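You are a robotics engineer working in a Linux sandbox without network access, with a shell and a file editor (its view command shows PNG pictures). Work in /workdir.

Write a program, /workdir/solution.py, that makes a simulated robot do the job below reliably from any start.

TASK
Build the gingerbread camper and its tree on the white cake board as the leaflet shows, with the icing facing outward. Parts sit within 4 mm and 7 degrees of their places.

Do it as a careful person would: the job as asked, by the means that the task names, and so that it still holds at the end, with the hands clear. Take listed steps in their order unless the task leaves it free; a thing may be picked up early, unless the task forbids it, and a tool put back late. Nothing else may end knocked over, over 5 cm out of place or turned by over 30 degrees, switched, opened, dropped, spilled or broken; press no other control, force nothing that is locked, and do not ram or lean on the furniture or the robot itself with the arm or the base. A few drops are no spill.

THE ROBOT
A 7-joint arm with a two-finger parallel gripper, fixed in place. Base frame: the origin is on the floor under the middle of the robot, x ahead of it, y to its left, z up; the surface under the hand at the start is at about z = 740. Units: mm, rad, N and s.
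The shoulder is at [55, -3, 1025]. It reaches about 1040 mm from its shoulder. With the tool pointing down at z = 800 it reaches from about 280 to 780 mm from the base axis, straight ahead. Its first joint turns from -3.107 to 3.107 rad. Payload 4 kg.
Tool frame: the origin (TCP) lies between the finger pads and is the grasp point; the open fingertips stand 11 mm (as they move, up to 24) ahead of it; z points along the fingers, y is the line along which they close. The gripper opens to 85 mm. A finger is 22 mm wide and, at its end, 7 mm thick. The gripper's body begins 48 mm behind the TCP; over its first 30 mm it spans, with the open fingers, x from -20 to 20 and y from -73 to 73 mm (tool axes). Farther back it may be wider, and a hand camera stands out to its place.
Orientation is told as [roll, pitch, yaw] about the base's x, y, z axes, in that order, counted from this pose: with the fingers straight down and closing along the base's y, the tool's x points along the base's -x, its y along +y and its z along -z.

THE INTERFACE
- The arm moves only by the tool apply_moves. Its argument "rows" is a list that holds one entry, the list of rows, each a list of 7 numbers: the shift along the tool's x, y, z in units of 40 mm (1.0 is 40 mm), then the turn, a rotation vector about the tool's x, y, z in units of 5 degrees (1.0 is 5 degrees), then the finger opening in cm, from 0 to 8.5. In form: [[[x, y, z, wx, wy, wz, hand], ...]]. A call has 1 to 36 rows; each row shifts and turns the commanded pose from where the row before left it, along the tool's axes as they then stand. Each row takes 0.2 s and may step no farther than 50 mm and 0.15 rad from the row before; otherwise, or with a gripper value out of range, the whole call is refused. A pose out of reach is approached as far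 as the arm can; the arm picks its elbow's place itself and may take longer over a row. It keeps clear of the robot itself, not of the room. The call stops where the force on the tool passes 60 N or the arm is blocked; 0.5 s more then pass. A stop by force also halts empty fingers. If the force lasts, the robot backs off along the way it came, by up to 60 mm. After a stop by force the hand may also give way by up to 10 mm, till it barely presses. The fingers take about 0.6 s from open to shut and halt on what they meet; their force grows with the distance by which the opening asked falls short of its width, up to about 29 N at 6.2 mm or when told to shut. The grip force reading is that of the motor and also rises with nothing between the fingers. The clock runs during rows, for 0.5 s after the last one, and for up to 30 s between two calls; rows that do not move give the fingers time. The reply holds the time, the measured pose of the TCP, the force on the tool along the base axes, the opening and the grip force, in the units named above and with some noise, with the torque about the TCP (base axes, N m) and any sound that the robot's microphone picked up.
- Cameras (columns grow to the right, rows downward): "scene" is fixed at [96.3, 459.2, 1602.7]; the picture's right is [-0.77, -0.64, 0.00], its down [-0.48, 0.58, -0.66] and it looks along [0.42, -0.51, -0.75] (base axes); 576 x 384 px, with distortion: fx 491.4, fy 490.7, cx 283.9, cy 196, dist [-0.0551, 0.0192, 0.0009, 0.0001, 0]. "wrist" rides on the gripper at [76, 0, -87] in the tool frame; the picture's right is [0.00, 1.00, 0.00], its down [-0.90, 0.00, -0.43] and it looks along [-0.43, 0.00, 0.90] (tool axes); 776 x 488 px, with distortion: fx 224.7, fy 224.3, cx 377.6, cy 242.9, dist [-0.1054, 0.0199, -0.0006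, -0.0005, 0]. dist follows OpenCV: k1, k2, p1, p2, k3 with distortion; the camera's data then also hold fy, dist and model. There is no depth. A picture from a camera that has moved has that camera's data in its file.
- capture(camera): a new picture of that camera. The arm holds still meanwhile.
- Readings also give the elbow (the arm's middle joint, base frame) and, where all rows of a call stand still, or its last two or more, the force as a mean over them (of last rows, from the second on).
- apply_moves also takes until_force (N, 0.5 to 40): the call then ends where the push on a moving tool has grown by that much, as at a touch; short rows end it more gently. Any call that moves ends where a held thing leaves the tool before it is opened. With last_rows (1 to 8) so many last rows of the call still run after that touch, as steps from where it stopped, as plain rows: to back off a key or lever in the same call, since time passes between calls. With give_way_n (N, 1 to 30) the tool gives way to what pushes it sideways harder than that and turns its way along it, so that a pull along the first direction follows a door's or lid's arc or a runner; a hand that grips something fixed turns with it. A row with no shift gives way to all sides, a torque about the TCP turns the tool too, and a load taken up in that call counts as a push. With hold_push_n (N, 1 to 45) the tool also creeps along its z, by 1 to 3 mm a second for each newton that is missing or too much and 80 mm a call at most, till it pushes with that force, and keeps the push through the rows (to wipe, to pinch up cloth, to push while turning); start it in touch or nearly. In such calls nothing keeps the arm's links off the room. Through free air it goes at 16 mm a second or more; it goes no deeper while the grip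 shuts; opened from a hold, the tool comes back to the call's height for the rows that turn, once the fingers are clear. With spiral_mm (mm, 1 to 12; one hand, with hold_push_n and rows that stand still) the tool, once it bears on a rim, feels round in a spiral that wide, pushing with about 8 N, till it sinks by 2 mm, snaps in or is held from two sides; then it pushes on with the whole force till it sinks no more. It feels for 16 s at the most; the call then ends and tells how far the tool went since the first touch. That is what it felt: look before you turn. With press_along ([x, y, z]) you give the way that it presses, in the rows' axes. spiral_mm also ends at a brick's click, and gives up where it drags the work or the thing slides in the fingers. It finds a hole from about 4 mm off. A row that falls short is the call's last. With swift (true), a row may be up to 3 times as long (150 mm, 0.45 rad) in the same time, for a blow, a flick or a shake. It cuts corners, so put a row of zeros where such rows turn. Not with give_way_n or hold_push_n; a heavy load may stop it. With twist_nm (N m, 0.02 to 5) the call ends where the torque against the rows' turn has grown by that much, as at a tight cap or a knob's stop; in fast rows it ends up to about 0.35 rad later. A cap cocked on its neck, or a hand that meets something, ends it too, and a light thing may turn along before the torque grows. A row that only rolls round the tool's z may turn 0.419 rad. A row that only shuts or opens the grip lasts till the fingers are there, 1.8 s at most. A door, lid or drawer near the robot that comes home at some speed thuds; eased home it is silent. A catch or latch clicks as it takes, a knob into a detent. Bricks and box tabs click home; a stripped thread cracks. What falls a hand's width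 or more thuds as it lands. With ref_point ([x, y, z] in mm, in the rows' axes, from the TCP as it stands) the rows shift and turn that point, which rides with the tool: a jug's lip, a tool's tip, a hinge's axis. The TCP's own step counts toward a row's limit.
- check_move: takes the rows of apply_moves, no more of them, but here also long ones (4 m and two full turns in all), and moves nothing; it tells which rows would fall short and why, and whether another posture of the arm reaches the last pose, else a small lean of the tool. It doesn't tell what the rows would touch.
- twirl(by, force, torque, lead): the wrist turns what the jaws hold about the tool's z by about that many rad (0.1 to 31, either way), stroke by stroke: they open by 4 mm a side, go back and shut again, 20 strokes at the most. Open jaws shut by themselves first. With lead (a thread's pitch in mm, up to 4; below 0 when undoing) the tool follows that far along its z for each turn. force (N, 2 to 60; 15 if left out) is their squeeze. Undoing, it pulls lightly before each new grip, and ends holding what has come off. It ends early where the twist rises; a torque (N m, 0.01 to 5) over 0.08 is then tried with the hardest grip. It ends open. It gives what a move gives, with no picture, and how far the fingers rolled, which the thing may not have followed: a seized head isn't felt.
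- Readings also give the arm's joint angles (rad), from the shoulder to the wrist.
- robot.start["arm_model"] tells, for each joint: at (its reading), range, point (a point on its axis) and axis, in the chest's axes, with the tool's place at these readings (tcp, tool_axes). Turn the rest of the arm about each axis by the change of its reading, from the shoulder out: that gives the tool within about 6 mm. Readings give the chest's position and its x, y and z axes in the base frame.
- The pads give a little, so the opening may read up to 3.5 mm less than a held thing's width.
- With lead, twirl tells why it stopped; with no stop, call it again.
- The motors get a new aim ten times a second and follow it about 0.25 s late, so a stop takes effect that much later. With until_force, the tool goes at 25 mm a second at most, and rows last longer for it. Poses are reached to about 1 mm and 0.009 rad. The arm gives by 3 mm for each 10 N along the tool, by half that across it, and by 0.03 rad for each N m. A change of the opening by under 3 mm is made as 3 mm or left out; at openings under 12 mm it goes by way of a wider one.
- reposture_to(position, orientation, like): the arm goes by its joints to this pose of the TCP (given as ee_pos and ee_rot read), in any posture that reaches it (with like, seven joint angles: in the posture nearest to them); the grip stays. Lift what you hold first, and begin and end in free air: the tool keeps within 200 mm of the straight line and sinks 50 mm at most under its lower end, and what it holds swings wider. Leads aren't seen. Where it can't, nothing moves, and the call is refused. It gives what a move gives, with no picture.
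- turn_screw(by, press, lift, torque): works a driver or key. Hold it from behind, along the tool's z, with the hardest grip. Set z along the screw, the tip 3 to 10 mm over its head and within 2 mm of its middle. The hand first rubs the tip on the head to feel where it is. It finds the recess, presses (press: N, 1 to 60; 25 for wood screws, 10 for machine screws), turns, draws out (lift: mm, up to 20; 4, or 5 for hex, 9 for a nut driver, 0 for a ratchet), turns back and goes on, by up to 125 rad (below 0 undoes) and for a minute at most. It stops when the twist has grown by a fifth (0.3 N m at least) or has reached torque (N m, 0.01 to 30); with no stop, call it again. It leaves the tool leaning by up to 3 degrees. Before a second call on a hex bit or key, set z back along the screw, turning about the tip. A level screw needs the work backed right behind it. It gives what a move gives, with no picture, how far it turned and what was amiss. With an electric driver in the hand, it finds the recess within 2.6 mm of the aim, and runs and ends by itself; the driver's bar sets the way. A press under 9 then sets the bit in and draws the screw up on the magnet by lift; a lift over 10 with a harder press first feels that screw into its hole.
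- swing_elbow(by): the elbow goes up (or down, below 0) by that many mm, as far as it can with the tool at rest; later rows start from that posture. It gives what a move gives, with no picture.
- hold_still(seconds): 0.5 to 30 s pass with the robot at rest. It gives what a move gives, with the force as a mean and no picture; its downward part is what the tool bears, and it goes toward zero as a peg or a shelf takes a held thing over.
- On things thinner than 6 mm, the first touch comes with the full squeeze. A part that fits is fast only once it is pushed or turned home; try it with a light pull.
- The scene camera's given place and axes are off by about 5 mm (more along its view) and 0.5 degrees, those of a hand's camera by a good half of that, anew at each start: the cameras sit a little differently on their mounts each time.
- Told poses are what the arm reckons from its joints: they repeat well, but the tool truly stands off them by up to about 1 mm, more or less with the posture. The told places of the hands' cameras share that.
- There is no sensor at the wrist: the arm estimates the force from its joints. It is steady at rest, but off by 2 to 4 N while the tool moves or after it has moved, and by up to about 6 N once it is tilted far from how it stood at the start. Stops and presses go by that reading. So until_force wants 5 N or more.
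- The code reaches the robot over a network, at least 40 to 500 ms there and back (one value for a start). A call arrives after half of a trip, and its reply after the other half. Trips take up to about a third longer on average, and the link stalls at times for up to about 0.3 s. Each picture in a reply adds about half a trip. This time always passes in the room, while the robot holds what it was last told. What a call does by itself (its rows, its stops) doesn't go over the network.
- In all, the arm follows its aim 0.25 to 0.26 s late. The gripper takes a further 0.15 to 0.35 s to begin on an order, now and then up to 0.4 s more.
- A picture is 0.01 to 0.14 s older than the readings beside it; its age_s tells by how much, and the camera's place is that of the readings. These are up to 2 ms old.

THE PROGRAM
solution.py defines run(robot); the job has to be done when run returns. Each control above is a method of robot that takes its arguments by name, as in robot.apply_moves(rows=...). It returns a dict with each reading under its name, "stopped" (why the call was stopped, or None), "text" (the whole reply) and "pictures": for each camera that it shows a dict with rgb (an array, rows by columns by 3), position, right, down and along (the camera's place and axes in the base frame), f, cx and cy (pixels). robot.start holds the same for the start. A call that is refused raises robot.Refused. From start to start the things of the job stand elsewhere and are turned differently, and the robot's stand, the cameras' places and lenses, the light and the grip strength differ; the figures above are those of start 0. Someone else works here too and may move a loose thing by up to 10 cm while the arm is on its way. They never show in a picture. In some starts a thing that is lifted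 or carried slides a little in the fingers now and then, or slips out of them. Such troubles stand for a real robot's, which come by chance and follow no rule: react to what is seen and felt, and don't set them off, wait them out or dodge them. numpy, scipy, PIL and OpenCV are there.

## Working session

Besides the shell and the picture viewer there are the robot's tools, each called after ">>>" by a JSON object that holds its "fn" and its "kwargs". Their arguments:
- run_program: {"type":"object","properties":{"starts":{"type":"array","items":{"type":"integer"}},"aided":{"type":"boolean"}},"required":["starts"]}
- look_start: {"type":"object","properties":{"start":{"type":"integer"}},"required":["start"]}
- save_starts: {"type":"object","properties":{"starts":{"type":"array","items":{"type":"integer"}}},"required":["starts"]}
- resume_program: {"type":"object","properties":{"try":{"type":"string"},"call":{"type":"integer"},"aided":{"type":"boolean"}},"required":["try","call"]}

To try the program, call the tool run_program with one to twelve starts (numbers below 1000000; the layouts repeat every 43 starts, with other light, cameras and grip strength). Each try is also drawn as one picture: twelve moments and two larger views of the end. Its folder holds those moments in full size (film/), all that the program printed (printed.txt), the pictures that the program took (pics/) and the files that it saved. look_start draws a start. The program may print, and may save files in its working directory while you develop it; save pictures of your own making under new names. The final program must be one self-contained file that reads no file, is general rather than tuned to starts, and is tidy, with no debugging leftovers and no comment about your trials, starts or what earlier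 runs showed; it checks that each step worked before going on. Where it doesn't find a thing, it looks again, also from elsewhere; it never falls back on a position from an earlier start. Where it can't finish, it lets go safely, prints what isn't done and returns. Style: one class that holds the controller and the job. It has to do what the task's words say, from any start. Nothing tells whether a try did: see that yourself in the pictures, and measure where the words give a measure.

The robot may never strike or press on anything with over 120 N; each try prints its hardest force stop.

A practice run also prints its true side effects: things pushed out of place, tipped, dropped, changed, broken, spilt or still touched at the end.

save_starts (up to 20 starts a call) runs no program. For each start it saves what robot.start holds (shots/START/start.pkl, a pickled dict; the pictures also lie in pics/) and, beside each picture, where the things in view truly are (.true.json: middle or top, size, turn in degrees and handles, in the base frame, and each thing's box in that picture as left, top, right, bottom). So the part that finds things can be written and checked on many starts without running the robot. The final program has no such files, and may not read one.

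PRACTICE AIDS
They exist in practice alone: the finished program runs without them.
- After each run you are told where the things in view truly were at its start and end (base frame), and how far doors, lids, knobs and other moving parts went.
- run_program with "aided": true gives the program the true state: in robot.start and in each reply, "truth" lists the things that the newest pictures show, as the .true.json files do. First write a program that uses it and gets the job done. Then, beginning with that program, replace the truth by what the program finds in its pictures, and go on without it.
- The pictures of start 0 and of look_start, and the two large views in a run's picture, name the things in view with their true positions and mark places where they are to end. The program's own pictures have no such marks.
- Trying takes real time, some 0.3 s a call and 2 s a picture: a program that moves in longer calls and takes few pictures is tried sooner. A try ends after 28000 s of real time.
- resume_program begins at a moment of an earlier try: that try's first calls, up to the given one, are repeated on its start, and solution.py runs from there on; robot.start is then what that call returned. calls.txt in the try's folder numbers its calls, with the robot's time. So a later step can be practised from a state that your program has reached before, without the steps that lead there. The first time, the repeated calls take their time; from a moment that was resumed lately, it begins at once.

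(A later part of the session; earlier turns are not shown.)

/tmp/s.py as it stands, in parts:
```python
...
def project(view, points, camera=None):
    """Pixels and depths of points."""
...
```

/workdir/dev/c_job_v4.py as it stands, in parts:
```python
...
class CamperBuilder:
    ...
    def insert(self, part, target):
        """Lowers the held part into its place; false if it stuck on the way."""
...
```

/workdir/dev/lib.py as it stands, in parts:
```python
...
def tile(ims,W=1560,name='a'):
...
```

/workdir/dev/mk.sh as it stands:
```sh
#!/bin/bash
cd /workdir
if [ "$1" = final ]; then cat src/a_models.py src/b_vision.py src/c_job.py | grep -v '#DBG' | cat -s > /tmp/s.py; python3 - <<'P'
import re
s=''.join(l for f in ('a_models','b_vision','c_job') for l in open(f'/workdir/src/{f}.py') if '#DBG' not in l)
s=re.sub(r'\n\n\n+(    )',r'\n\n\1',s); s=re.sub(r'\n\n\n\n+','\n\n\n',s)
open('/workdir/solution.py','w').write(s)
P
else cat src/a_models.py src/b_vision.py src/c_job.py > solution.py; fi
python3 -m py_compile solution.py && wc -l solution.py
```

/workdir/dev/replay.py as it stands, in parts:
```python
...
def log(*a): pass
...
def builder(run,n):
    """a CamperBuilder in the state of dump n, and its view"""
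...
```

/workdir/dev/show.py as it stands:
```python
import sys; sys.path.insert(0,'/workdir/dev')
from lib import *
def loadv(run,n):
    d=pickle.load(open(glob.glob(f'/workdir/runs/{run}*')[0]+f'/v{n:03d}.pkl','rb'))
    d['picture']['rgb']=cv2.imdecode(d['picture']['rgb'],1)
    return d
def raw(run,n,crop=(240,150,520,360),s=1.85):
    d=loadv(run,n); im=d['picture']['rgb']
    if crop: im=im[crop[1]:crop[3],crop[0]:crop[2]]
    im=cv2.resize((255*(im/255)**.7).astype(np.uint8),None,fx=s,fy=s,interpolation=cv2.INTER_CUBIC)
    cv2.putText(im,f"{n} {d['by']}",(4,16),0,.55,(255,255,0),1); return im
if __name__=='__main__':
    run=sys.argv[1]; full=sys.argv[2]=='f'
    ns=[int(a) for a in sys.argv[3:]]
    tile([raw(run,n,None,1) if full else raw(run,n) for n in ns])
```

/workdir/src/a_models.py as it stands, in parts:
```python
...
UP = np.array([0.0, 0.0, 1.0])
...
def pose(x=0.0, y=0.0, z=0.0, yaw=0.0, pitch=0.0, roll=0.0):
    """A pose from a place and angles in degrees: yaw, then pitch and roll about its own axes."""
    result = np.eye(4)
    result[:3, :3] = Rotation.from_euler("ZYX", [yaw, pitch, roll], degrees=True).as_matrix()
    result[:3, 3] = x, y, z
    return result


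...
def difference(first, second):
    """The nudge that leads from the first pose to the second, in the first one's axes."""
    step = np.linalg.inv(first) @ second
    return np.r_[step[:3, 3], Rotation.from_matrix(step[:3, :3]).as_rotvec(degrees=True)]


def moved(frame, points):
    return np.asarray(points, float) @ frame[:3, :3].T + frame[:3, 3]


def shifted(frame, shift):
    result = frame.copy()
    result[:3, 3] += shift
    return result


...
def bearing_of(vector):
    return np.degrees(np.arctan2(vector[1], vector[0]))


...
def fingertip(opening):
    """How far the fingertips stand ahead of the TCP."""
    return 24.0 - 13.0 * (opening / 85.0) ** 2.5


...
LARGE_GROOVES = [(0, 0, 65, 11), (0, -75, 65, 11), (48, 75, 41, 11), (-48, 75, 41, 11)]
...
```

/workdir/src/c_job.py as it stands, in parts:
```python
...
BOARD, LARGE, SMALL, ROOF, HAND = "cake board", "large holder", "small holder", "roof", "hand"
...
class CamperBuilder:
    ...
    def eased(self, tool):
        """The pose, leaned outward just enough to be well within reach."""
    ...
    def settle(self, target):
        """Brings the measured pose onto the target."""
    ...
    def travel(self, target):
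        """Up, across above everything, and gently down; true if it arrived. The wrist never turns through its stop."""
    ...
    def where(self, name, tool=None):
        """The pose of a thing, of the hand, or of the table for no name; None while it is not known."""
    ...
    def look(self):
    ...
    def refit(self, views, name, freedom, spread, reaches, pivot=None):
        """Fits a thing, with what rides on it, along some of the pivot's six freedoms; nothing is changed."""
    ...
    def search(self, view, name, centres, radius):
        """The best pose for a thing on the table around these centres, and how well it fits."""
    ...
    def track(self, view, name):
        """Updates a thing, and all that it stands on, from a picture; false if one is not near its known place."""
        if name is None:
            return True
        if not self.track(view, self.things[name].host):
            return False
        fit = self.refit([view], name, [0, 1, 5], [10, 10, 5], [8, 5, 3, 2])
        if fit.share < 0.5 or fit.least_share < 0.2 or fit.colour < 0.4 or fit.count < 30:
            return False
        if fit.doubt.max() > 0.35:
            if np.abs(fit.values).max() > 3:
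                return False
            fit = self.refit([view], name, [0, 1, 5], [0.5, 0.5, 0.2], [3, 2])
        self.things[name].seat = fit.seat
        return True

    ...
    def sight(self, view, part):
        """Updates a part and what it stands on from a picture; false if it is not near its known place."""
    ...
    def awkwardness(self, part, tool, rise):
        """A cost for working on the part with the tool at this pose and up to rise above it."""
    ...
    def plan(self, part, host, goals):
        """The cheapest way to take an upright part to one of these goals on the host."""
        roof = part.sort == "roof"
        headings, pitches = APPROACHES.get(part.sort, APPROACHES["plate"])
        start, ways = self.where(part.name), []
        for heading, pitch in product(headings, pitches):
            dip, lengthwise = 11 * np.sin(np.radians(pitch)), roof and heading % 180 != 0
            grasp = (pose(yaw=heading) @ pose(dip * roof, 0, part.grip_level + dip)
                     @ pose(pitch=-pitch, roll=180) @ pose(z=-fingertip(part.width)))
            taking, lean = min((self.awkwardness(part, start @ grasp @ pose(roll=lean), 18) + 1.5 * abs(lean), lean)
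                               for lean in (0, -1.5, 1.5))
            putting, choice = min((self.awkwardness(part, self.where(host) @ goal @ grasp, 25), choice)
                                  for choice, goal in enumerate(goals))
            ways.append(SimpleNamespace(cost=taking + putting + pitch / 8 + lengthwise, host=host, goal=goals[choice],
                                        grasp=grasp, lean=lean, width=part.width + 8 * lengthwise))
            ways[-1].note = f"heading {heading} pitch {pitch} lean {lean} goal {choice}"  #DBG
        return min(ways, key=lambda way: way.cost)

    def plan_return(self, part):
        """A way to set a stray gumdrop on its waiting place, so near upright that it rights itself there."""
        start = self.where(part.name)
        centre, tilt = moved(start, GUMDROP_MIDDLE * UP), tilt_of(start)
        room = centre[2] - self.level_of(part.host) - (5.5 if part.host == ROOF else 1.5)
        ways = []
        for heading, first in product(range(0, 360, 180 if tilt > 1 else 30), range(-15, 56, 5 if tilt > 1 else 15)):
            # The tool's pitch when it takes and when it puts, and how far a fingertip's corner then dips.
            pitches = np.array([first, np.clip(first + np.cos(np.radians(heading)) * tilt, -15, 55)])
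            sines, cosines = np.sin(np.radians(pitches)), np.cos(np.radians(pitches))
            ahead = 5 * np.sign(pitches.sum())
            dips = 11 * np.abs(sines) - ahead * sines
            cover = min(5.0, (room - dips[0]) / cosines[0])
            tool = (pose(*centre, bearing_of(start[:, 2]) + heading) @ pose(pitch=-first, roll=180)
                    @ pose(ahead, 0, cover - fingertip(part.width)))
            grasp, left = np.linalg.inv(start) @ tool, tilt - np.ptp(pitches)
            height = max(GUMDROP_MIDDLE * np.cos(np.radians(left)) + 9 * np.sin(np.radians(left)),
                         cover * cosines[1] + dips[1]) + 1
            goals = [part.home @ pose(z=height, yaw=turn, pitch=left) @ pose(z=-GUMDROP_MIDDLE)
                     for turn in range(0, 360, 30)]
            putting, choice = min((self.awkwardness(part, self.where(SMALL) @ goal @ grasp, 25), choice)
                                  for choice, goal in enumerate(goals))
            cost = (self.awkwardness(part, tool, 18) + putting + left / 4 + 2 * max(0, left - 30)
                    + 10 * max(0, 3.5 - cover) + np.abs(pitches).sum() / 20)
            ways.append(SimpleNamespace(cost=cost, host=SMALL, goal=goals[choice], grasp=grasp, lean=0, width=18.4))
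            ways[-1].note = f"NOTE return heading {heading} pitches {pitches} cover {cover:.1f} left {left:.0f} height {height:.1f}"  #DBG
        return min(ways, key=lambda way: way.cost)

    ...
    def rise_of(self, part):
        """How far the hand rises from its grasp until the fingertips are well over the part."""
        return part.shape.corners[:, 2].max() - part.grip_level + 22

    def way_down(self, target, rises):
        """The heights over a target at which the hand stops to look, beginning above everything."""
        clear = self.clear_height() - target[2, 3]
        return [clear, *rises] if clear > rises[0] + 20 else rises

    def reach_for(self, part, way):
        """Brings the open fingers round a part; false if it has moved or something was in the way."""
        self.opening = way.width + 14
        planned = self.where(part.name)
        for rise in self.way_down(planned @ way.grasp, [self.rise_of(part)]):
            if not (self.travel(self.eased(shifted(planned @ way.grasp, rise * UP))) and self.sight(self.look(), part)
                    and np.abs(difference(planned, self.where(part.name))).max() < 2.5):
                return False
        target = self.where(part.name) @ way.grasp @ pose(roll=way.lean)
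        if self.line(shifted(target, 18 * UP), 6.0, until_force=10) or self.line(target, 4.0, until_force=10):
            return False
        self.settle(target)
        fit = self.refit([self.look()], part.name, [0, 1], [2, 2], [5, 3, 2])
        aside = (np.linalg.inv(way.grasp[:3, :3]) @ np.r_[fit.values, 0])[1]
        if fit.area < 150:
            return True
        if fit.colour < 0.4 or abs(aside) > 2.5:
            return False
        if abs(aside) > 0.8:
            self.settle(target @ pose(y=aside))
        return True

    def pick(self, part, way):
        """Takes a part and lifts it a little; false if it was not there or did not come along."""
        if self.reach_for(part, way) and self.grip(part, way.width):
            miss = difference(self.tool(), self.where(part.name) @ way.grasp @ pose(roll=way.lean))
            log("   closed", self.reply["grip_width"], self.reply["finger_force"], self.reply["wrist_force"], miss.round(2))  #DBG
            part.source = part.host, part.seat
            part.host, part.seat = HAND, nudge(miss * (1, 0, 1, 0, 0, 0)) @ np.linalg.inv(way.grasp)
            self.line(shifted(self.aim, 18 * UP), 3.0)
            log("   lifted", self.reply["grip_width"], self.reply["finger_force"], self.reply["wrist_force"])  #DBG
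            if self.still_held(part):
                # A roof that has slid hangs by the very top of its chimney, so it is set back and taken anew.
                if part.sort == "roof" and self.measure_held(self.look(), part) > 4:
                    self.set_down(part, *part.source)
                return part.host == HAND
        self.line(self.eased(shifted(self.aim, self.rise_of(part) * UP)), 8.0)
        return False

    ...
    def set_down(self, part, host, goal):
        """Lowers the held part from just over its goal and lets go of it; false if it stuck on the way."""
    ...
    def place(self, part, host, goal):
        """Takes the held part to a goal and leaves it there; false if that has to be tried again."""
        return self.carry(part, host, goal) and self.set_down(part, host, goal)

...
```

View /workdir/tmp/a.png

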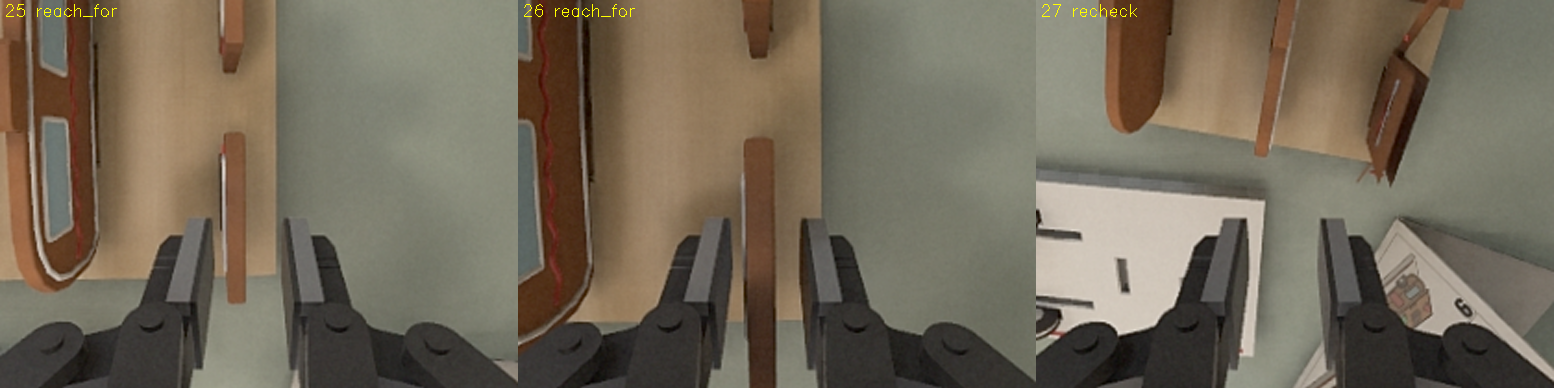

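```bash
cd /workdir; cat dev/replay.py; python - <<'P'
import sys; sys.path.insert(0,'/workdir/dev')
from show import *
for run in ('049_start146','047_start103','041_start60','035_start17'):
    L=open(f'/workdir/runs/{run}/log.txt').read()
    import re
    for name in ('rear wall','front wall'):
        m=re.search(r'v(\d+) fit '+name+r'[^\n]*\n(   HEARD[^\n]*\n)?   grip asked',L)
        if not m: continue
        d=loadv(run,int(m[1])); r=d['reply']
        tool=d['tool']; st=d['state']; W=st['large holder'][1]@st[name][1]
        ts=[t for t in d['truth'] if 'end wall' in t['name']]; c=moved(W,[0,0,31.5]); t=min(ts,key=lambda t:np.linalg.norm(t['centre']-c))
        rel=np.linalg.inv(W)@tool
        print(run,name,'TCP in wall',rel[:3,3].round(2),'y axis',rel[:3,1].round(4),'roll deg',np.degrees(rel[2,1]).round(2),'yaw',np.degrees(rel[0,1]).round(2),'true-belief',((t['centre']-c)@W[:3,:3]).round(1),t['tilt'],t['yaw'],round(bearing_of(W[:,0]),1))
P
```

```text
import sys; sys.path.insert(0,'/workdir/dev')
from show import *
import builtins
def log(*a): pass
import lib; lib.log=log
STARTS={}; M0=pose(76.3,0,-86.6,pitch=-25.5)@pose(yaw=90)
def builder(run,n):
    """a CamperBuilder in the state of dump n, and its view"""
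    d=loadv(run,n)
    if 0 not in STARTS: STARTS[0]=pickle.load(open('/workdir/shots/0/start.pkl','rb'))
    b=CamperBuilder(SimpleNamespace(start=STARTS[0]))
    b.reply=d['reply']; b.correction=d['correction']
    for k,(h,s) in d['state'].items(): b.things[k].host,b.things[k].seat=h,s
    v=make_view(d['picture'],b.correction); v.tool=d.get('tool',v.told@np.linalg.inv(M0)); b.bias=d.get('bias',np.zeros(3))
    v.blinds=[(make_shape(hand_faces(b.reply["grip_width"])), v.tool)]; v.number=n
    return b,v,d
def bodies_of(b,v): return [(t.shape,b.where(t.name,v.tool)) for t in b.known()]
049_start146 rear wall TCP in wall [ 7.93  0.39 69.9 ] y axis [0.0142 0.9996 0.025 ] roll deg 1.43 yaw 0.82 true-belief [-0.5 -0.  -0.5] 0 -124.0 -124.2
047_start103 rear wall TCP in wall [ 8.44  0.07 69.91] y axis [0.0118 0.9995 0.0286] roll deg 1.64 yaw 0.68 true-belief [-0.3  0.  -0.5] 0 -124.0 -124.4
047_start103 front wall TCP in wall [11.85 -0.4  68.55] y axis [0.0135 0.9996 0.0259] roll deg 1.48 yaw 0.77 true-belief [-0.9 -0.5 -0.5] 0 -124.0 -124.3
041_start60 rear wall TCP in wall [ 8.64 -0.35 69.47] y axis [0.0085 0.9997 0.0246] roll deg 1.41 yaw 0.49 true-belief [ 0.4  0.9 -0.5] 0 -124.0 -124.1
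041_start60 front wall TCP in wall [12.13 -0.1  69.14] y axis [0.0125 0.9997 0.0202] roll deg 1.16 yaw 0.72 true-belief [-0.1  0.3 -0.5] 0 -124.0 -124.1
035_start17 rear wall TCP in wall [ 8.22 -0.16 69.52] y axis [0.0136 0.9997 0.0197] roll deg 1.13 yaw 0.78 true-belief [-0.6 -0.1 -0.5] 0 -124.0 -124.0
035_start17 front wall TCP in wall [11.46 -0.27 68.91] y axis [0.0116 0.9997 0.0225] roll deg 1.29 yaw 0.67 true-belief [-1.2 -0.7 -0.5] 0 -124.0 -123.9
```

```bash
cd /workdir; python - <<'P'
import glob,re,collections,numpy as np
D=collections.defaultdict(list)
for f in glob.glob('runs/0[34]*/log.txt'):
    cur=None
    for l in open(f):
        m=re.search(r'plan (.*): cost (\S+).* pitch (\d+) lean (\S+)',l)
        if m: cur=(m[1].split()[-1],m[4]!='0'); first=True
        m=re.search(r'grip asked (\S+) gap (\S+) force (\S+)',l)
        if m and cur and first and m[1]=='6.55': D[cur].append((float(m[2]),float(m[3]),f)); first=False
for k,v in sorted(D.items()):
    g=collections.Counter(x[0] for x in v); F=np.array([x[1] for x in v])
    print(k,len(v),dict(sorted(g.items())),'F',np.percentile(F,[10,50,90,100]).round(1))
P
python - <<'P'
import sys; sys.path.insert(0,'/workdir/dev')
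from show import *
tile([raw('049_start133' if 0 else '047_start133',n,(200,60,560,330),1.45) for n in (43,44,45)])
P
grep -n "v4[2-6] " runs/047_start133/log.txt | cut -c1-80
```

```text
('side', False) 124 {6.6: 3, 6.7: 6, 6.8: 27, 7.0: 11, 7.1: 20, 7.2: 33, 7.3: 9, 7.5: 4, 7.6: 7, 7.7: 3, 7.8: 1} F [0.1 3.  4.5 5.1]
('tree', False) 114 {6.6: 6, 6.7: 8, 6.8: 39, 6.9: 5, 7.0: 8, 7.1: 12, 7.2: 25, 7.3: 11} F [0.9 2.6 4.2 5.4]
('wall', False) 114 {6.6: 3, 6.7: 4, 6.8: 15, 6.9: 3, 7.0: 7, 7.1: 17, 7.2: 27, 7.3: 12, 7.4: 2, 7.5: 2, 7.6: 16, 7.7: 5, 7.8: 1} F [0.  1.  3.9 4.9]
('wall', True) 11 {6.8: 2, 6.9: 1, 7.0: 1, 7.1: 2, 7.2: 3, 7.5: 1, 7.6: 1} F [0.  2.5 4.6 5.3]
85:   v42 fit cake board: [-0.09  0.09 -0.01] +-[0.07 0.08 0.06] share 0.86 n 61
87:   v43 fit window side: [-0.82  0.03 -0.12  0.16  0.96  0.18] +-[0.61 0.97 0.
90:   v44 fit large holder: [-0.3  -0.09 -0.  ] +-[0.1  0.08 0.07] share 0.88 n 
91:   v44 fit door side: [-0.03  0.22] +-[0.3  0.08] share 0.90 n 126 colour 0.9
92:   v45 fit door side: [0.24 0.07] +-[0.25 0.06] share 0.85 n 109 colour 0.91 
96:   v46 fit cake board: [-0.37  0.13  0.04] +-[0.12 0.09 0.07] share 0.95 n 65
```

```bash
cd /workdir; python - <<'P'
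import sys; sys.path.insert(0,'/workdir/dev')
from replay import *
ims=[]
for run,n in (('047_start133',44),('047_start133',45),('049_start147',69),('049_start147',70),('049_start148',60),('049_start148',62)):
    try: b,v,d=builder(run,n)
    except Exception as e: print(e); continue
    W=b.where(LARGE)
    best=None
    for g in LARGE_GROOVES:
        if g[:2]==(0,-75): continue
        px,dep=project(v,moved(W,[g[0],g[1],0]))
        if 40<px[0]<736 and 40<px[1]<260 and (best is None or dep<best[1]): best=px,dep,g
    if best is None: continue
    px=best[0].astype(int); im=d['picture']['rgb'][max(0,px[1]-40):px[1]+40,px[0]-50:px[0]+50]
    print(run,n,best[1].round(),best[2],moved(np.linalg.inv(W),v.camera[:3,3]).round())
    ims.append(cv2.resize((255*(im/255)**.6).astype(np.uint8),(500,400),interpolation=cv2.INTER_CUBIC))
tile(ims)
P
```

```text
047_start133 44 210.0 (-48, 75, 41, 11) [-71. -71. 222.]
047_start133 45 161.0 (-48, 75, 41, 11) [-72. -72. 168.]
049_start148 60 252.0 (-48, 75, 41, 11) [-16.  -2. 281.]
049_start148 62 253.0 (-48, 75, 41, 11) [-16.  -2. 282.]
```

View /workdir/tmp/a.png

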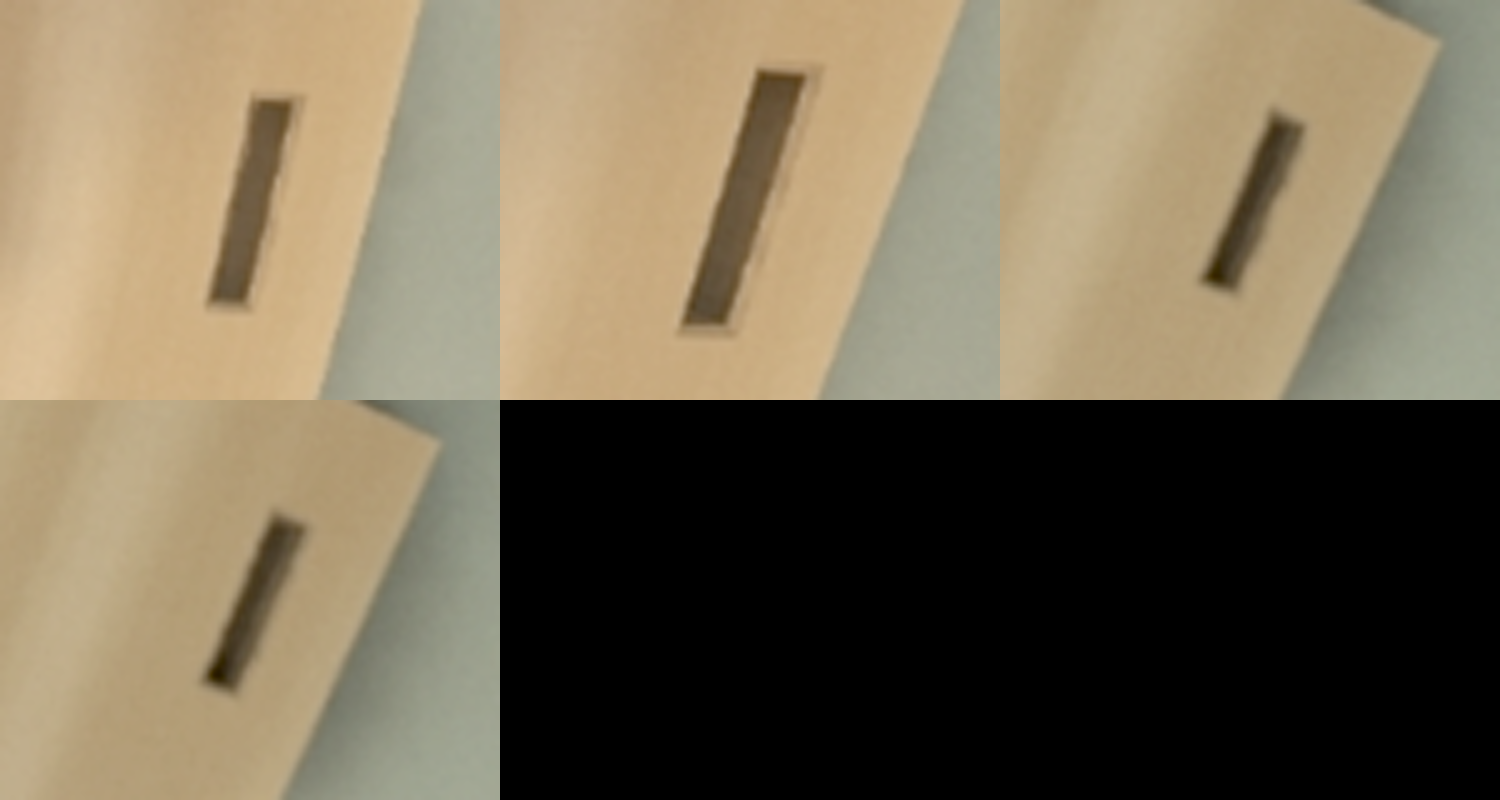

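```bash
cd /workdir; python - <<'P'
import glob,re,collections,numpy as np
R=[]
for f in glob.glob('runs/04[1579]*/log.txt'):
    cur=None
    for l in open(f):
        m=re.search(r'plan (.*): cost (\S+).* heading (\d+) pitch (\d+) lean (\S+)',l)
        if m: cur=(m[1],int(m[3]),float(m[5])); gaps=[]; aside=None
        m=re.search(r'fit (.*): \[(.*?)\] \+-\[(.*?)\]',l)
        if m and cur and m[1]==cur[0] and len(m[2].split())==2: aside=float(m[2].split()[1])*(-1 if cur[1]==0 else 1); sd=float(m[3].split()[1])
        m=re.search(r'grip asked (\S+) gap (\S+) force (\S+)',l)
        if m and cur: gaps.append((float(m[2]),float(m[3])))
        m=re.search(r'closed .*\] \[(.*)\]',l)
        if m and cur and cur[0].split()[-1] in ('wall','side','tree') and cur[2]==0:
            e=np.array(m[1].split(),float); R.append((aside,sd,e[1],e[3],e[5],*gaps[0],len(gaps)))
R=np.array(R); print(len(R))
tot=R[:,2]+np.where(np.abs(R[:,0])>0.8,R[:,0],R[:,0])
for n,c in (('aside',R[:,0]),('sd',R[:,1]),('miss y',R[:,2]),('total',tot),('roll',R[:,3]),('yaw',R[:,4])): print(n,np.percentile(c,[0,2,10,50,90,98,100]).round(2))
for sgn in (1,-1):
    mis=np.abs(np.degrees(tot/77)+sgn*R[:,3]); print('corr gap',np.corrcoef(mis,R[:,5])[0,1].round(2),'force',np.corrcoef(mis,R[:,6])[0,1].round(2),np.percentile(mis,[50,90,98,100]).round(2))
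P
```

```text
267
aside [-0.69 -0.41 -0.16  0.19  0.51  0.68  1.14]
sd [0.05 0.05 0.06 0.09 0.14 0.15 0.16]
miss y [-1.17 -0.81 -0.37  0.02  0.4   0.69  1.03]
total [-1.33 -0.73 -0.29  0.2   0.7   0.97  1.37]
roll [-0.4  -0.29 -0.23  0.    0.23  0.38  0.4 ]
yaw [-0.44 -0.37 -0.27 -0.01  0.22  0.37  0.45]
corr gap -0.04 force 0.05 [0.25 0.59 0.92 1.42]
corr gap -0.05 force 0.03 [0.25 0.63 0.8  1.05]
```

```bash
cd /workdir; python - <<'P'
def edit(p,pairs):
    s=open(p).read()
    for a,b in pairs:
        assert s.count(a)==1,(s.count(a),a); s=s.replace(a,b)
    open(p,'w').write(s)
edit('src/c_job.py',[
('''        start, ways = self.where(part.name), []
        for heading, pitch in product(headings, pitches):
''','''        start, foot, ways = self.where(part.name), part.shape.corners[:, 2].min() + 5, []
        for heading, pitch in product(headings, pitches):
'''),
('''            grasp = (pose(yaw=heading) @ pose(dip * roof, 0, part.grip_level + dip)
                     @ pose(pitch=-pitch, roll=180) @ pose(z=-fingertip(part.width)))
            taking, lean = min((self.awkwardness(part, start @ grasp @ pose(roll=lean), 18) + 1.5 * abs(lean), lean)
                               for lean in (0, -1.5, 1.5))
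''','''            hold = (pose(dip * roof, 0, part.grip_level + dip - foot)
                    @ pose(pitch=-pitch, roll=180) @ pose(z=-fingertip(part.width)))
            # To reach farther the hand leans about the part's foot: a plate can tilt in its groove, but not shift.
            leaned = {lean: pose(z=foot, yaw=heading, roll=lean) @ hold for lean in (0, -1.5, 1.5, -3, 3)}
            taking, lean = min((self.awkwardness(part, start @ leaned[lean], 18) + lean ** 2, lean) for lean in leaned)
            grasp = leaned[0]
'''),
('grasp=grasp, lean=lean, width','grasp=grasp, approach=leaned[lean], width'),
('''            ways.append(SimpleNamespace(cost=cost, host=SMALL, goal=goals[choice], grasp=grasp, lean=0, width=18.4))
''','''            ways.append(SimpleNamespace(cost=cost, host=SMALL, goal=goals[choice], grasp=grasp, approach=grasp,
                                        width=18.4))
'''),
('''        for rise in self.way_down(planned @ way.grasp, [self.rise_of(part)]):
            if not (self.travel(self.eased(shifted(planned @ way.grasp, rise * UP))) and self.sight(self.look(), part)
                    and np.abs(difference(planned, self.where(part.name))).max() < 2.5):
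                return False
        target = self.where(part.name) @ way.grasp @ pose(roll=way.lean)
''','''        for rise in self.way_down(planned @ way.approach, [self.rise_of(part)]):
            arrived = self.travel(self.eased(shifted(planned @ way.approach, rise * UP)))
            if not (arrived and self.sight(self.look(), part)
                    and np.abs(difference(planned, self.where(part.name))).max() < 2.5):
                return False
        target = self.where(part.name) @ way.approach
'''),
('''        aside = (np.linalg.inv(way.grasp[:3, :3]) @ np.r_[fit.values, 0])[1]
        if fit.area < 150:
            return True
        if fit.colour < 0.4 or abs(aside) > 2.5:
            return False
        if abs(aside) > 0.8:
            self.settle(target @ pose(y=aside))
        return True
''','''        if fit.area > 150:
            aside = fit.values @ way.grasp[:2, 1]
            if fit.colour < 0.4 or abs(aside) > 2.5:
                return False
            target = target @ pose(y=aside)
        if abs(difference(self.tool(), target)[1]) > 0.6:
            self.settle(target)
        log("   aside", difference(self.tool(), target).round(2))  #DBG
        return True
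'''),
('self.where(part.name) @ way.grasp @ pose(roll=way.lean))','self.where(part.name) @ way.approach)'),
('''        """Updates a thing, and all that it stands on, from a picture; false if one is not near its known place."""
''','''        """Updates a thing, and all that it stands on, from a picture; false if one is not near its known place."""
'''),
('''        fit = self.refit([view], name, [0, 1, 5], [10, 10, 5], [8, 5, 3, 2])
''','''        fit = self.refit([view], name, [0, 1, 5], [10, 10, 5], [8, 5, 3, 2])
        if name == LARGE and fit.area < 500 and self.things[ROOF].host == HAND:
            return True  # The roof in the hand hides the holder that it is to rest on for a moment.
'''),
])
P
dev/mk.sh; grep -n "way.lean\|way.grasp" src/c_job.py | cut -c1-150
```

```text
1416 solution.py
626:        gap = self.clearance(self.where(part.name) @ way.grasp, way.width + 14, [part.name])
659:            aside = fit.values @ way.grasp[:2, 1]
674:            part.host, part.seat = HAND, nudge(miss * (1, 0, 1, 0, 0, 0)) @ np.linalg.inv(way.grasp)
```

```bash
cd /workdir; cat > tmp/x7.py <<'P'
T = b.things
for name, leans in (("door side", (3, -3, 1.5, -1.5)), ("window side", (3, -3)), ("forked tree", (3, -3, 3, -3))):
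    part = T[name]
    for lean in leans:
        way = b.plan(part, part.goal_host, part.goals)
        way.approach = pose(z=-7, roll=lean) @ pose(z=7) @ way.grasp
        log("HARNESS", name, lean, way.note)
        if b.pick(part, way): b.set_down(part, *part.source)
b.parts = b.parts[:2]
b.review = lambda: None
P
python dev/mkres.py 049_start146 24 tmp/x7.py
```

```text
1416 solution.py
step rear wall call 89 (if no scene pictures were taken) 65 65
```

>>> {"fn": "resume_program", "kwargs": {"try": "049_start146", "call": 89, "aided": true}}

```text
start 146: the program ran to its end; ended at 570 s after 252 calls; force stops 0; side effects: none; picture: runs/050_start146/film.png
truly, at the start (base frame, mm): slotted cake board middle [435.0, -393.0, 751.0], turned -29.0 degrees; door side cookie middle [609.0, -222.0, 801.0], turned -124.0 degrees; window side cookie middle [671.0, -264.0, 801.0], turned 56.0 degrees; end wall cookie middle [760.0, -266.0, 793.0], turned -124.0 degrees; chocolate wheel cookie middle [212.0, -517.0, 771.0], turned -145.0 degrees; end wall cookie middle [706.0, -346.0, 793.0], turned -124.0 degrees; chocolate wheel cookie middle [136.0, -569.0, 771.0], turned -145.0 degrees; roof cookie middle [363.0, -644.0, 751.0], turned 67.0 degrees; red gumdrop middle [103.0, -537.0, 772.0], turned -145.0 degrees; green gumdrop middle [194.0, -475.0, 772.0], turned -145.0 degrees; yellow gumdrop middle [148.0, -506.0, 772.0], turned -145.0 degrees; forked tree cookie middle [243.0, -562.0, 792.0], turned -145.0 degrees; pointed tree cookie middle [167.0, -614.0, 796.0], turned -145.0 degrees; small cookie holder middle [180.0, -551.0, 751.0], turned -145.0 degrees
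truly, at the end (base frame, mm): slotted cake board middle [435.0, -393.0, 751.0], turned -29.0 degrees; door side cookie middle [609.0, -222.0, 801.0], turned -124.0 degrees; window side cookie middle [671.0, -264.0, 801.0], turned 56.0 degrees; end wall cookie middle [457.0, -406.0, 793.0], turned 62.0 degrees; chocolate wheel cookie middle [409.0, -319.0, 771.0], turned 151.0 degrees; end wall cookie middle [349.0, -345.0, 793.0], turned -119.0 degrees; chocolate wheel cookie middle [358.0, -412.0, 771.0], turned 151.0 degrees; roof cookie middle [363.0, -644.0, 751.0], turned 67.0 degrees; red gumdrop middle [103.0, -537.0, 772.0], turned -145.0 degrees; green gumdrop middle [194.0, -475.0, 772.0], turned -145.0 degrees; yellow gumdrop middle [148.0, -506.0, 772.0], turned -145.0 degrees; forked tree cookie middle [242.0, -563.0, 792.0], turned -146.0 degrees; pointed tree cookie middle [167.0, -614.0, 796.0], turned -145.0 degrees; large cookie holder middle [671.0, -264.0, 751.0], turned -124.0 degrees; leaflet middle [607.0, -668.0, 873.0], turned -135.0 degrees; small cookie holder middle [180.0, -551.0, 751.0], turned -145.0 degrees
The camper and its tree are built.
```

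```bash
cd /workdir; grep -E "HARNESS|plan |aside|grip asked|closed|lifted|HEARD|stopped|lag|seated" runs/050_start146/log.txt | cut -c1-130; cat > tmp/x8.py <<'P'
b.parts = b.parts[:1]
b.review = lambda: None
P
python dev/mkres.py 049_start148 54 tmp/x8.py; grep -c "scene" runs/049_start148/calls.txt
```

```text
HARNESS door side 3 heading 0 pitch 0 lean 0 goal 0
   aside [ 0.08 -0.12  0.05  0.19  0.3   0.22]
   grip asked 6.55 gap 7.1 force 0.1 [0.3, -0.5, -0.2]
   grip asked 6.20 gap 7.1 force 0.0 [0.3, -0.5, -0.1]
   grip asked 6.15 gap 6.8 force 2.1 [0.4, -0.7, -0.2]
   closed 6.8 2.3 [0.4, -0.7, -0.1] [-0.53  0.17  0.84  0.31  0.01  0.24]
   lifted 6.8 2.3 [-0.7, 0.4, -0.9]
   seated [ 0.21  0.17 -0.12] [0.2, -0.2, -0.5] 6.8 1.8
HARNESS door side -3 heading 0 pitch 0 lean 0 goal 0
   aside [ 0.71 -0.13  0.14 -0.08  0.1   0.25]
   grip asked 6.55 gap 6.8 force 2.7 [0.8, -0.3, -1.1]
   closed 6.8 2.8 [0.8, -0.2, -1.0] [ 0.57  0.03  0.04 -0.08  0.1   0.25]
   lifted 6.8 2.8 [0.9, -0.5, -1.5]
   seated [ 0.02 -1.46 -0.02] [0.1, -0.6, 2.3] 6.8 2.6
HARNESS door side 1.5 heading 0 pitch 0 lean 0 goal 0
   aside [ 0.35  0.68 -0.28 -0.1   0.34 -0.04]
   grip asked 6.55 gap 7.1 force 3.1 [-0.2, 0.8, -0.1]
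   closed 7.1 3.1 [-0.2, 0.8, -0.1] [ 0.41  0.95 -0.08 -0.22  0.34 -0.04]
   lifted 6.8 2.8 [-1.1, -0.3, -0.9]
   seated [ 0.14 -0.31  0.1 ] [0.4, 0.1, 0.9] 6.8 3.1
HARNESS door side -1.5 heading 0 pitch 0 lean 0 goal 0
   aside [-0.69  0.33  0.25 -0.3   0.29 -0.03]
   grip asked 6.55 gap 6.8 force 2.8 [0.3, 1.1, -1.1]
   closed 6.8 3.1 [0.2, 1.1, -1.1] [-0.75 -0.11  0.05 -0.3   0.29 -0.03]
   lifted 6.8 3.1 [0.0, 0.9, -1.8]
   seated [0.66 0.64 0.47] [1.8, 0.1, -0.7] 6.8 3.2
HARNESS window side 3 heading 180 pitch 0 lean 0 goal 0
   aside [-0.44  0.56 -0.12 -0.02 -0.    0.  ]
   grip asked 6.55 gap 7.1 force 2.5 [0.5, 1.2, 0.6]
   closed 7.1 3.3 [0.5, 1.2, 0.6] [-0.3   0.2  -0.11 -0.02 -0.    0.  ]
   lifted 6.8 3.2 [1.6, 0.7, -2.1]
   seated [-0.04 -0.36 -0.23] [-0.1, -0.5, 1.3] 6.8 3.1
HARNESS window side -3 heading 180 pitch 0 lean 0 goal 0
   aside [ 0.25  0.56 -0.16  0.19 -0.11  0.01]
   grip asked 6.55 gap 6.8 force 2.9 [-0.3, 0.9, -0.8]
   closed 6.8 3.0 [-0.3, 0.8, -0.7] [-0.4  -0.24 -0.44  0.02  0.23 -0.01]
   lifted 6.8 3.1 [0.5, 1.3, -1.7]
   seated [-0.27 -0.23 -0.04] [-0.6, -0.4, 0.7] 6.8 2.9
HARNESS forked tree 3 heading 0 pitch 0 lean 0 goal 0
   aside [ 0.63  0.56  0.53 -0.5  -0.22  0.15]
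   grip asked 6.55 gap 6.8 force 3.0 [1.3, 1.3, -0.1]
   closed 6.8 3.0 [1.3, 1.3, -0.1] [ 0.61  0.32  0.14 -0.38 -0.22  0.15]
   lifted 6.8 3.0 [1.1, 1.6, -0.1]
   seated [-0.19 -0.11 -0.08] [0.7, -0.2, 2.8] 6.8 2.8
HARNESS forked tree -3 heading 0 pitch 0 lean 0 goal 0
   aside [-1.11 -0.13  0.32 -0.19 -0.06  0.03]
   grip asked 6.55 gap 6.8 force 2.9 [2.2, 0.6, 1.3]
   closed 6.8 2.9 [2.2, 0.6, 1.3] [-1.09 -0.03  0.13  0.27 -0.    0.03]
   lifted 6.8 2.5 [0.5, 0.6, 1.3]
   seated [ 0.46  0.98 -0.3 ] [0.7, 0.3, 1.1] 6.8 3.0
HARNESS forked tree 3 heading 0 pitch 0 lean 0 goal 0
   aside [ 0.26  0.28  0.05 -0.21  0.    0.01]
   grip asked 6.55 gap 7.1 force 3.3 [0.2, -0.1, 0.5]
   closed 7.1 3.3 [0.2, -0.1, 0.5] [ 0.26 -0.18  0.05 -0.21 -0.11  0.02]
   lifted 7.1 2.8 [1.7, 0.2, -0.6]
   seated [-0.27 -0.51  0.09] [-0.3, 0.5, 0.4] 6.8 3.2
HARNESS forked tree -3 heading 0 pitch 0 lean 0 goal 0
   aside [-0.35 -0.29 -0.13 -0.08 -0.11 -0.03]
   grip asked 6.55 gap 7.1 force 3.1 [0.3, 0.3, -0.3]
   closed 7.1 3.1 [0.3, 0.3, -0.3] [ 0.03 -0.1   0.59  0.09  0.29 -0.01]
   lifted 6.8 3.2 [0.1, 0.9, -2.1]
   seated [-0.27 -0.09 -0.1 ] [0.4, 0.8, 1.1] 6.8 2.5
   plan rear wall: cost 9.6 cake board heading 180 pitch 10 lean -1.5 goal 0
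   aside [-0.17  0.32 -0.08  0.11  0.09 -0.16]
   grip asked 6.55 gap 7.1 force 3.2 [-1.3, -0.7, -0.3]
   closed 7.1 3.2 [-1.3, -0.7, -0.3] [-0.36  0.06  0.49  0.11  0.09 -0.16]
   lifted 7.1 3.2 [1.3, -0.4, -1.9]
   seated [-0.23  0.22 -0.27] [-0.3, 0.8, -0.1] 6.8 2.8
   plan front wall: cost 9.8 cake board heading 180 pitch 30 lean -1.5 goal 0
   aside [-0.15 -0.53 -0.43  0.01 -0.04  0.26]
   grip asked 6.55 gap 7.1 force 3.5 [1.7, -1.4, -1.3]
   closed 7.1 3.5 [1.7, -1.4, -1.3] [ 0.15 -0.15 -0.02  0.06 -0.04  0.16]
   lifted 7.1 3.8 [0.9, -1.2, -1.1]
   seated [0.29 0.12 0.27] [3.1, 1.3, 5.7] 6.8 3.1
1416 solution.py
step roof call 200 (if no scene pictures were taken) 79 79
0
```

>>> {"fn": "resume_program", "kwargs": {"try": "049_start148", "call": 200, "aided": true}}

```text
start 148: the program ran to its end; ended at 419 s after 61 calls; force stops 0; side effects: none; picture: runs/051_start148/film.png
truly, at the start (base frame, mm): slotted cake board middle [287.0, -540.0, 751.0], turned -61.0 degrees; door side cookie middle [501.0, -235.0, 801.0], turned -140.0 degrees; window side cookie middle [549.0, -293.0, 801.0], turned 40.0 degrees; end wall cookie middle [634.0, -320.0, 793.0], turned -140.0 degrees; chocolate wheel cookie middle [83.0, -617.0, 771.0], turned -126.0 degrees; end wall cookie middle [561.0, -381.0, 793.0], turned -140.0 degrees; chocolate wheel cookie middle [30.0, -692.0, 771.0], turned -126.0 degrees; roof cookie middle [251.0, -836.0, 751.0], turned -108.0 degrees; red gumdrop middle [-12.0, -673.0, 772.0], turned -126.0 degrees; green gumdrop middle [52.0, -583.0, 772.0], turned -126.0 degrees; yellow gumdrop middle [20.0, -628.0, 772.0], turned -126.0 degrees; forked tree cookie middle [128.0, -649.0, 792.0], turned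 -126.0 degrees; pointed tree cookie middle [75.0, -724.0, 796.0], turned -126.0 degrees; small cookie holder middle [65.0, -660.0, 751.0], turned -126.0 degrees; large cookie holder middle [549.0, -293.0, 751.0], turned -140.0 degrees
truly, at the end (base frame, mm): slotted cake board middle [287.0, -540.0, 751.0], turned -61.0 degrees; door side cookie middle [237.0, -525.0, 801.0], turned -61.0 degrees; window side cookie middle [302.0, -489.0, 801.0], turned 119.0 degrees; chocolate wheel cookie middle [305.0, -463.0, 771.0], turned 119.0 degrees; end wall cookie middle [239.0, -453.0, 793.0], turned -151.0 degrees; roof cookie middle [269.0, -506.0, 855.0], turned -61.0 degrees; red gumdrop middle [-12.0, -673.0, 772.0], turned -126.0 degrees; green gumdrop middle [52.0, -583.0, 772.0], turned -126.0 degrees; yellow gumdrop middle [20.0, -628.0, 772.0], turned -126.0 degrees; forked tree cookie middle [128.0, -649.0, 792.0], turned -126.0 degrees; pointed tree cookie middle [75.0, -724.0, 796.0], turned -126.0 degrees; small cookie holder middle [65.0, -660.0, 751.0], turned -126.0 degrees; large cookie holder middle [549.0, -293.0, 751.0], turned -140.0 degrees; leaflet middle [610.0, -720.0, 873.0], turned -141.0 degrees
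The camper and its tree are built.
```

```bash
cd /workdir; grep -h "ring height" runs/04[579]*/log.txt | awk '{print $3}' | sort -n | awk '{a[NR]=$1} END{print NR, a[1],a[int(NR*.1)],a[int(NR*.5)],a[int(NR*.9)],a[NR-2],a[NR-1],a[NR]}'; grep -h "ring height" runs/04[579]*/log.txt | awk '{print $5}' | sort -n | head -5 | tr '\n' ' '; echo; python - <<'P'
import glob,re,collections,numpy as np
D=collections.defaultdict(list)
for f in glob.glob('/workdir/runs/04[579]*/log.txt'):
    if 'start146' in f or '045_start95' in f or 'start148' in f: continue
    step='kit'
    for l in open(f):
        if l.startswith('STEP'): step=' '.join(l.split()[1:-1])
        m=re.search(r'fit (.*): \[(.*?)\] \+-\[(.*?)\] share (\S+) n (\d+) colour (\S+) area (\d+) least (\S+)',l)
        if m:
            n=len(m[2].split()); name=m[1].split()[-1] if 'gum' in m[1] or 'wheel' in m[1] or 'wall' in m[1] else m[1]
            if float(m[4])<0.2 and int(m[7])>500 and float(m[6])<0.4: continue
            D['review' if step=='review' else '',name,n].append((float(m[4]),int(m[5]),float(m[6]),int(m[7]),float(m[8])))
for k in sorted(D):
    a=np.array(D[k]); a=a[a[:,3]>(500 if k[0] else 150)]
    if len(a): print(k,len(a),'share',np.sort(a[:,0])[:3],'n',np.sort(a[:,1])[:2],'colour',np.sort(a[:,2])[:3],'least',np.sort(a[:,4])[:2])
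P
```

```text
99 -0.92 -0.61 -0.05 0.20 0.33 0.52 0.53
0.62 0.66 0.67 0.71 0.71 
('', 'cake board', 3) 1075 share [0.6  0.63 0.63] n [62. 62.] colour [0.5  0.54 0.55] least [0.39 0.4 ]
('', 'door side', 2) 66 share [0.64 0.7  0.71] n [80. 92.] colour [0.84 0.85 0.85] least [0.19 0.21]
('', 'door side', 6) 33 share [0.67 0.68 0.72] n [94. 96.] colour [0.68 0.7  0.83] least [0.23 0.24]
('', 'forked tree', 2) 99 share [0.69 0.69 0.7 ] n [52. 52.] colour [0.73 0.74 0.74] least [0.49 0.53]
('', 'forked tree', 6) 33 share [0.81 0.81 0.82] n [59. 59.] colour [0.65 0.66 0.66] least [0.34 0.34]
('', 'gumdrop', 2) 498 share [0.58 0.58 0.59] n [14. 15.] colour [0.32 0.32 0.36] least [0.48 0.54]
('', 'gumdrop', 3) 100 share [0.62 0.66 0.67] n [92. 93.] colour [0.76 0.77 0.78] least [0.57 0.57]
('', 'large holder', 3) 221 share [0.64 0.64 0.65] n [43. 43.] colour [0.52 0.52 0.53] least [0.34 0.36]
('', 'pointed tree', 2) 99 share [0.52 0.52 0.54] n [27. 27.] colour [0.77 0.77 0.77] least [0.1  0.11]
('', 'pointed tree', 6) 33 share [0.76 0.76 0.79] n [32. 33.] colour [0.75 0.78 0.79] least [0.35 0.4 ]
('', 'roof', 1) 99 share [0.59 0.62 0.63] n [1786. 1790.] colour [0.71 0.71 0.71] least [0.58 0.6 ]
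('', 'roof', 2) 38 share [0.7  0.72 0.74] n [375. 398.] colour [0.69 0.7  0.71] least [0.6  0.65]
('', 'roof', 3) 383 share [0.13 0.14 0.58] n [59. 88.] colour [0.46 0.49 0.63] least [0.02 0.03]
('', 'roof', 5) 116 share [0.44 0.73 0.77] n [186. 369.] colour [0.65 0.66 0.67] least [0.11 0.43]
('', 'roof', 6) 37 share [0.75 0.75 0.75] n [302. 307.] colour [0.74 0.74 0.74] least [0.55 0.61]
('', 'small holder', 3) 465 share [0.65 0.68 0.69] n [234. 243.] colour [0.79 0.79 0.8 ] least [0.38 0.45]
('', 'wall', 2) 198 share [0.55 0.58 0.6 ] n [30. 49.] colour [0.65 0.66 0.7 ] least [0.21 0.25]
('', 'wall', 6) 66 share [0.83 0.84 0.85] n [44. 44.] colour [0.73 0.73 0.74] least [0.34 0.56]
('', 'wheel', 2) 198 share [0.78 0.79 0.79] n [41. 72.] colour [0.41 0.44 0.46] least [0.73 0.74]
('', 'wheel', 6) 66 share [0.87 0.87 0.87] n [131. 135.] colour [0.59 0.6  0.61] least [0.64 0.64]
('', 'window side', 2) 66 share [0.58 0.61 0.61] n [75. 79.] colour [0.73 0.75 0.75] least [0.09 0.13]
('', 'window side', 6) 33 share [0.71 0.74 0.77] n [100. 101.] colour [0.72 0.74 0.83] least [0.25 0.46]
('review', 'cake board', 3) 99 share [0.87 0.88 0.88] n [913. 918.] colour [0.72 0.74 0.74] least [0.78 0.79]
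('review', 'door side', 3) 31 share [0.69 0.73 0.76] n [31. 32.] colour [0.88 0.9  0.91] least [0.37 0.4 ]
('review', 'forked tree', 3) 33 share [0.75 0.76 0.76] n [86. 87.] colour [0.63 0.64 0.65] least [0.62 0.62]
('review', 'gumdrop', 3) 99 share [0.51 0.58 0.58] n [40. 41.] colour [0.84 0.85 0.86] least [0.43 0.47]
('review', 'pointed tree', 3) 33 share [0.88 0.88 0.89] n [195. 201.] colour [0.62 0.63 0.64] least [0.84 0.85]
('review', 'roof', 3) 33 share [0.86 0.87 0.88] n [1481. 1488.] colour [0.75 0.75 0.76] least [0.83 0.83]
('review', 'window side', 3) 32 share [0.7  0.71 0.76] n [34. 35.] colour [0.85 0.87 0.89] least [0.38 0.49]
```

```bash
cd /workdir; python - <<'P'
import glob,re,collections,numpy as np,pickle
D=collections.defaultdict(list)
for f in glob.glob('/workdir/runs/0[34]*/log.txt'):
    if not re.search(r'/(034|041|045|047|049)_',f) or 'start146' in f: continue
    L=open(f).read().split('\n'); 
    for i,l in enumerate(L):
        m=re.search(r'v(\d+) fit (.*): \[(.*?)\] \+-\[(.*?)\] share (\S+) n (\d+) colour (\S+) area (\d+) least (\S+)',l)
        if m and len(m[3].split())==2:
            name=m[2].split()[-1]; nxt=L[i+1]
            kind='grasp' if 'grip asked' in nxt else 'FAILED' if 'FAILED' in nxt else 'sight' if re.search('holder|fit roof',L[i-1]) and name!='roof' or 'fit '+m[2] in L[i-1] and 0 else 'other'
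            D[name,kind].append((float(m[7]),float(m[5]),int(m[6]),int(m[8]),f.split('/')[-2],m[1]))
for k in sorted(D):
    print(k,len(D[k]),sorted(D[k])[:3])
P
```

```text
('gumdrop', 'FAILED') 13 [(0.0, 0.0, 0, 0, '041_start56', '103'), (0.0, 0.0, 0, 0, '041_start56', '114'), (0.0, 0.0, 0, 0, '041_start56', '125')]
('gumdrop', 'grasp') 129 [(0.65, 1.0, 52, 869, '047_start130', '68'), (0.71, 1.0, 52, 865, '047_start130', '77'), (0.75, 1.0, 51, 850, '047_start131', '68')]
('gumdrop', 'other') 206 [(0.0, 0.0, 0, 0, '041_start57', '72'), (0.0, 0.0, 0, 0, '041_start57', '72'), (0.0, 0.0, 0, 0, '041_start57', '72')]
('gumdrop', 'sight') 391 [(0.32, 0.96, 24, 835, '047_start131', '79'), (0.32, 1.0, 24, 833, '047_start135', '80'), (0.38, 0.96, 22, 838, '045_start93', '61')]
('roof', 'grasp') 54 [(0.69, 0.8, 616, 30736, '045_start101', '57'), (0.7, 0.75, 506, 30931, '041_start86', '52'), (0.7, 0.86, 483, 24651, '047_start130', '52')]
('side', 'grasp') 94 [(0.75, 0.71, 92, 4167, '041_start59', '39'), (0.75, 0.77, 123, 5330, '049_start141', '39'), (0.83, 0.82, 105, 3815, '047_start135', '40')]
('side', 'sight') 94 [(0.73, 0.8, 134, 2676, '049_start141', '38'), (0.75, 0.77, 109, 2295, '045_start96', '38'), (0.84, 0.85, 121, 2222, '041_start88', '38')]
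('tree', 'grasp') 86 [(0.74, 0.72, 52, 1783, '047_start130', '86'), (0.75, 0.69, 53, 2091, '049_start143', '86'), (0.75, 0.72, 53, 1447, '041_start61', '93')]
('tree', 'sight') 172 [(0.73, 0.82, 69, 596, '047_start104', '92'), (0.74, 0.71, 57, 673, '045_start98', '84'), (0.74, 0.81, 62, 660, '041_start59', '75')]
('wall', 'grasp') 94 [(0.65, 0.79, 67, 2221, '047_start135', '27'), (0.66, 0.83, 77, 2775, '049_start142', '26'), (0.69, 0.74, 59, 2391, '041_start59', '33')]
('wall', 'sight') 188 [(0.69, 0.97, 92, 913, '041_start60', '24'), (0.7, 0.72, 62, 994, '047_start95', '31'), (0.7, 0.78, 68, 968, '049_start138', '31')]
('wheel', 'grasp') 94 [(0.41, 0.86, 117, 2448, '049_start142', '19'), (0.44, 0.88, 146, 4110, '049_start142', '12'), (0.46, 0.91, 148, 3275, '047_start135', '13')]
('wheel', 'sight') 188 [(0.58, 0.95, 156, 1649, '047_start130', '18'), (0.62, 0.93, 156, 1606, '047_start135', '12'), (0.62, 0.94, 159, 1622, '047_start130', '11')]
```

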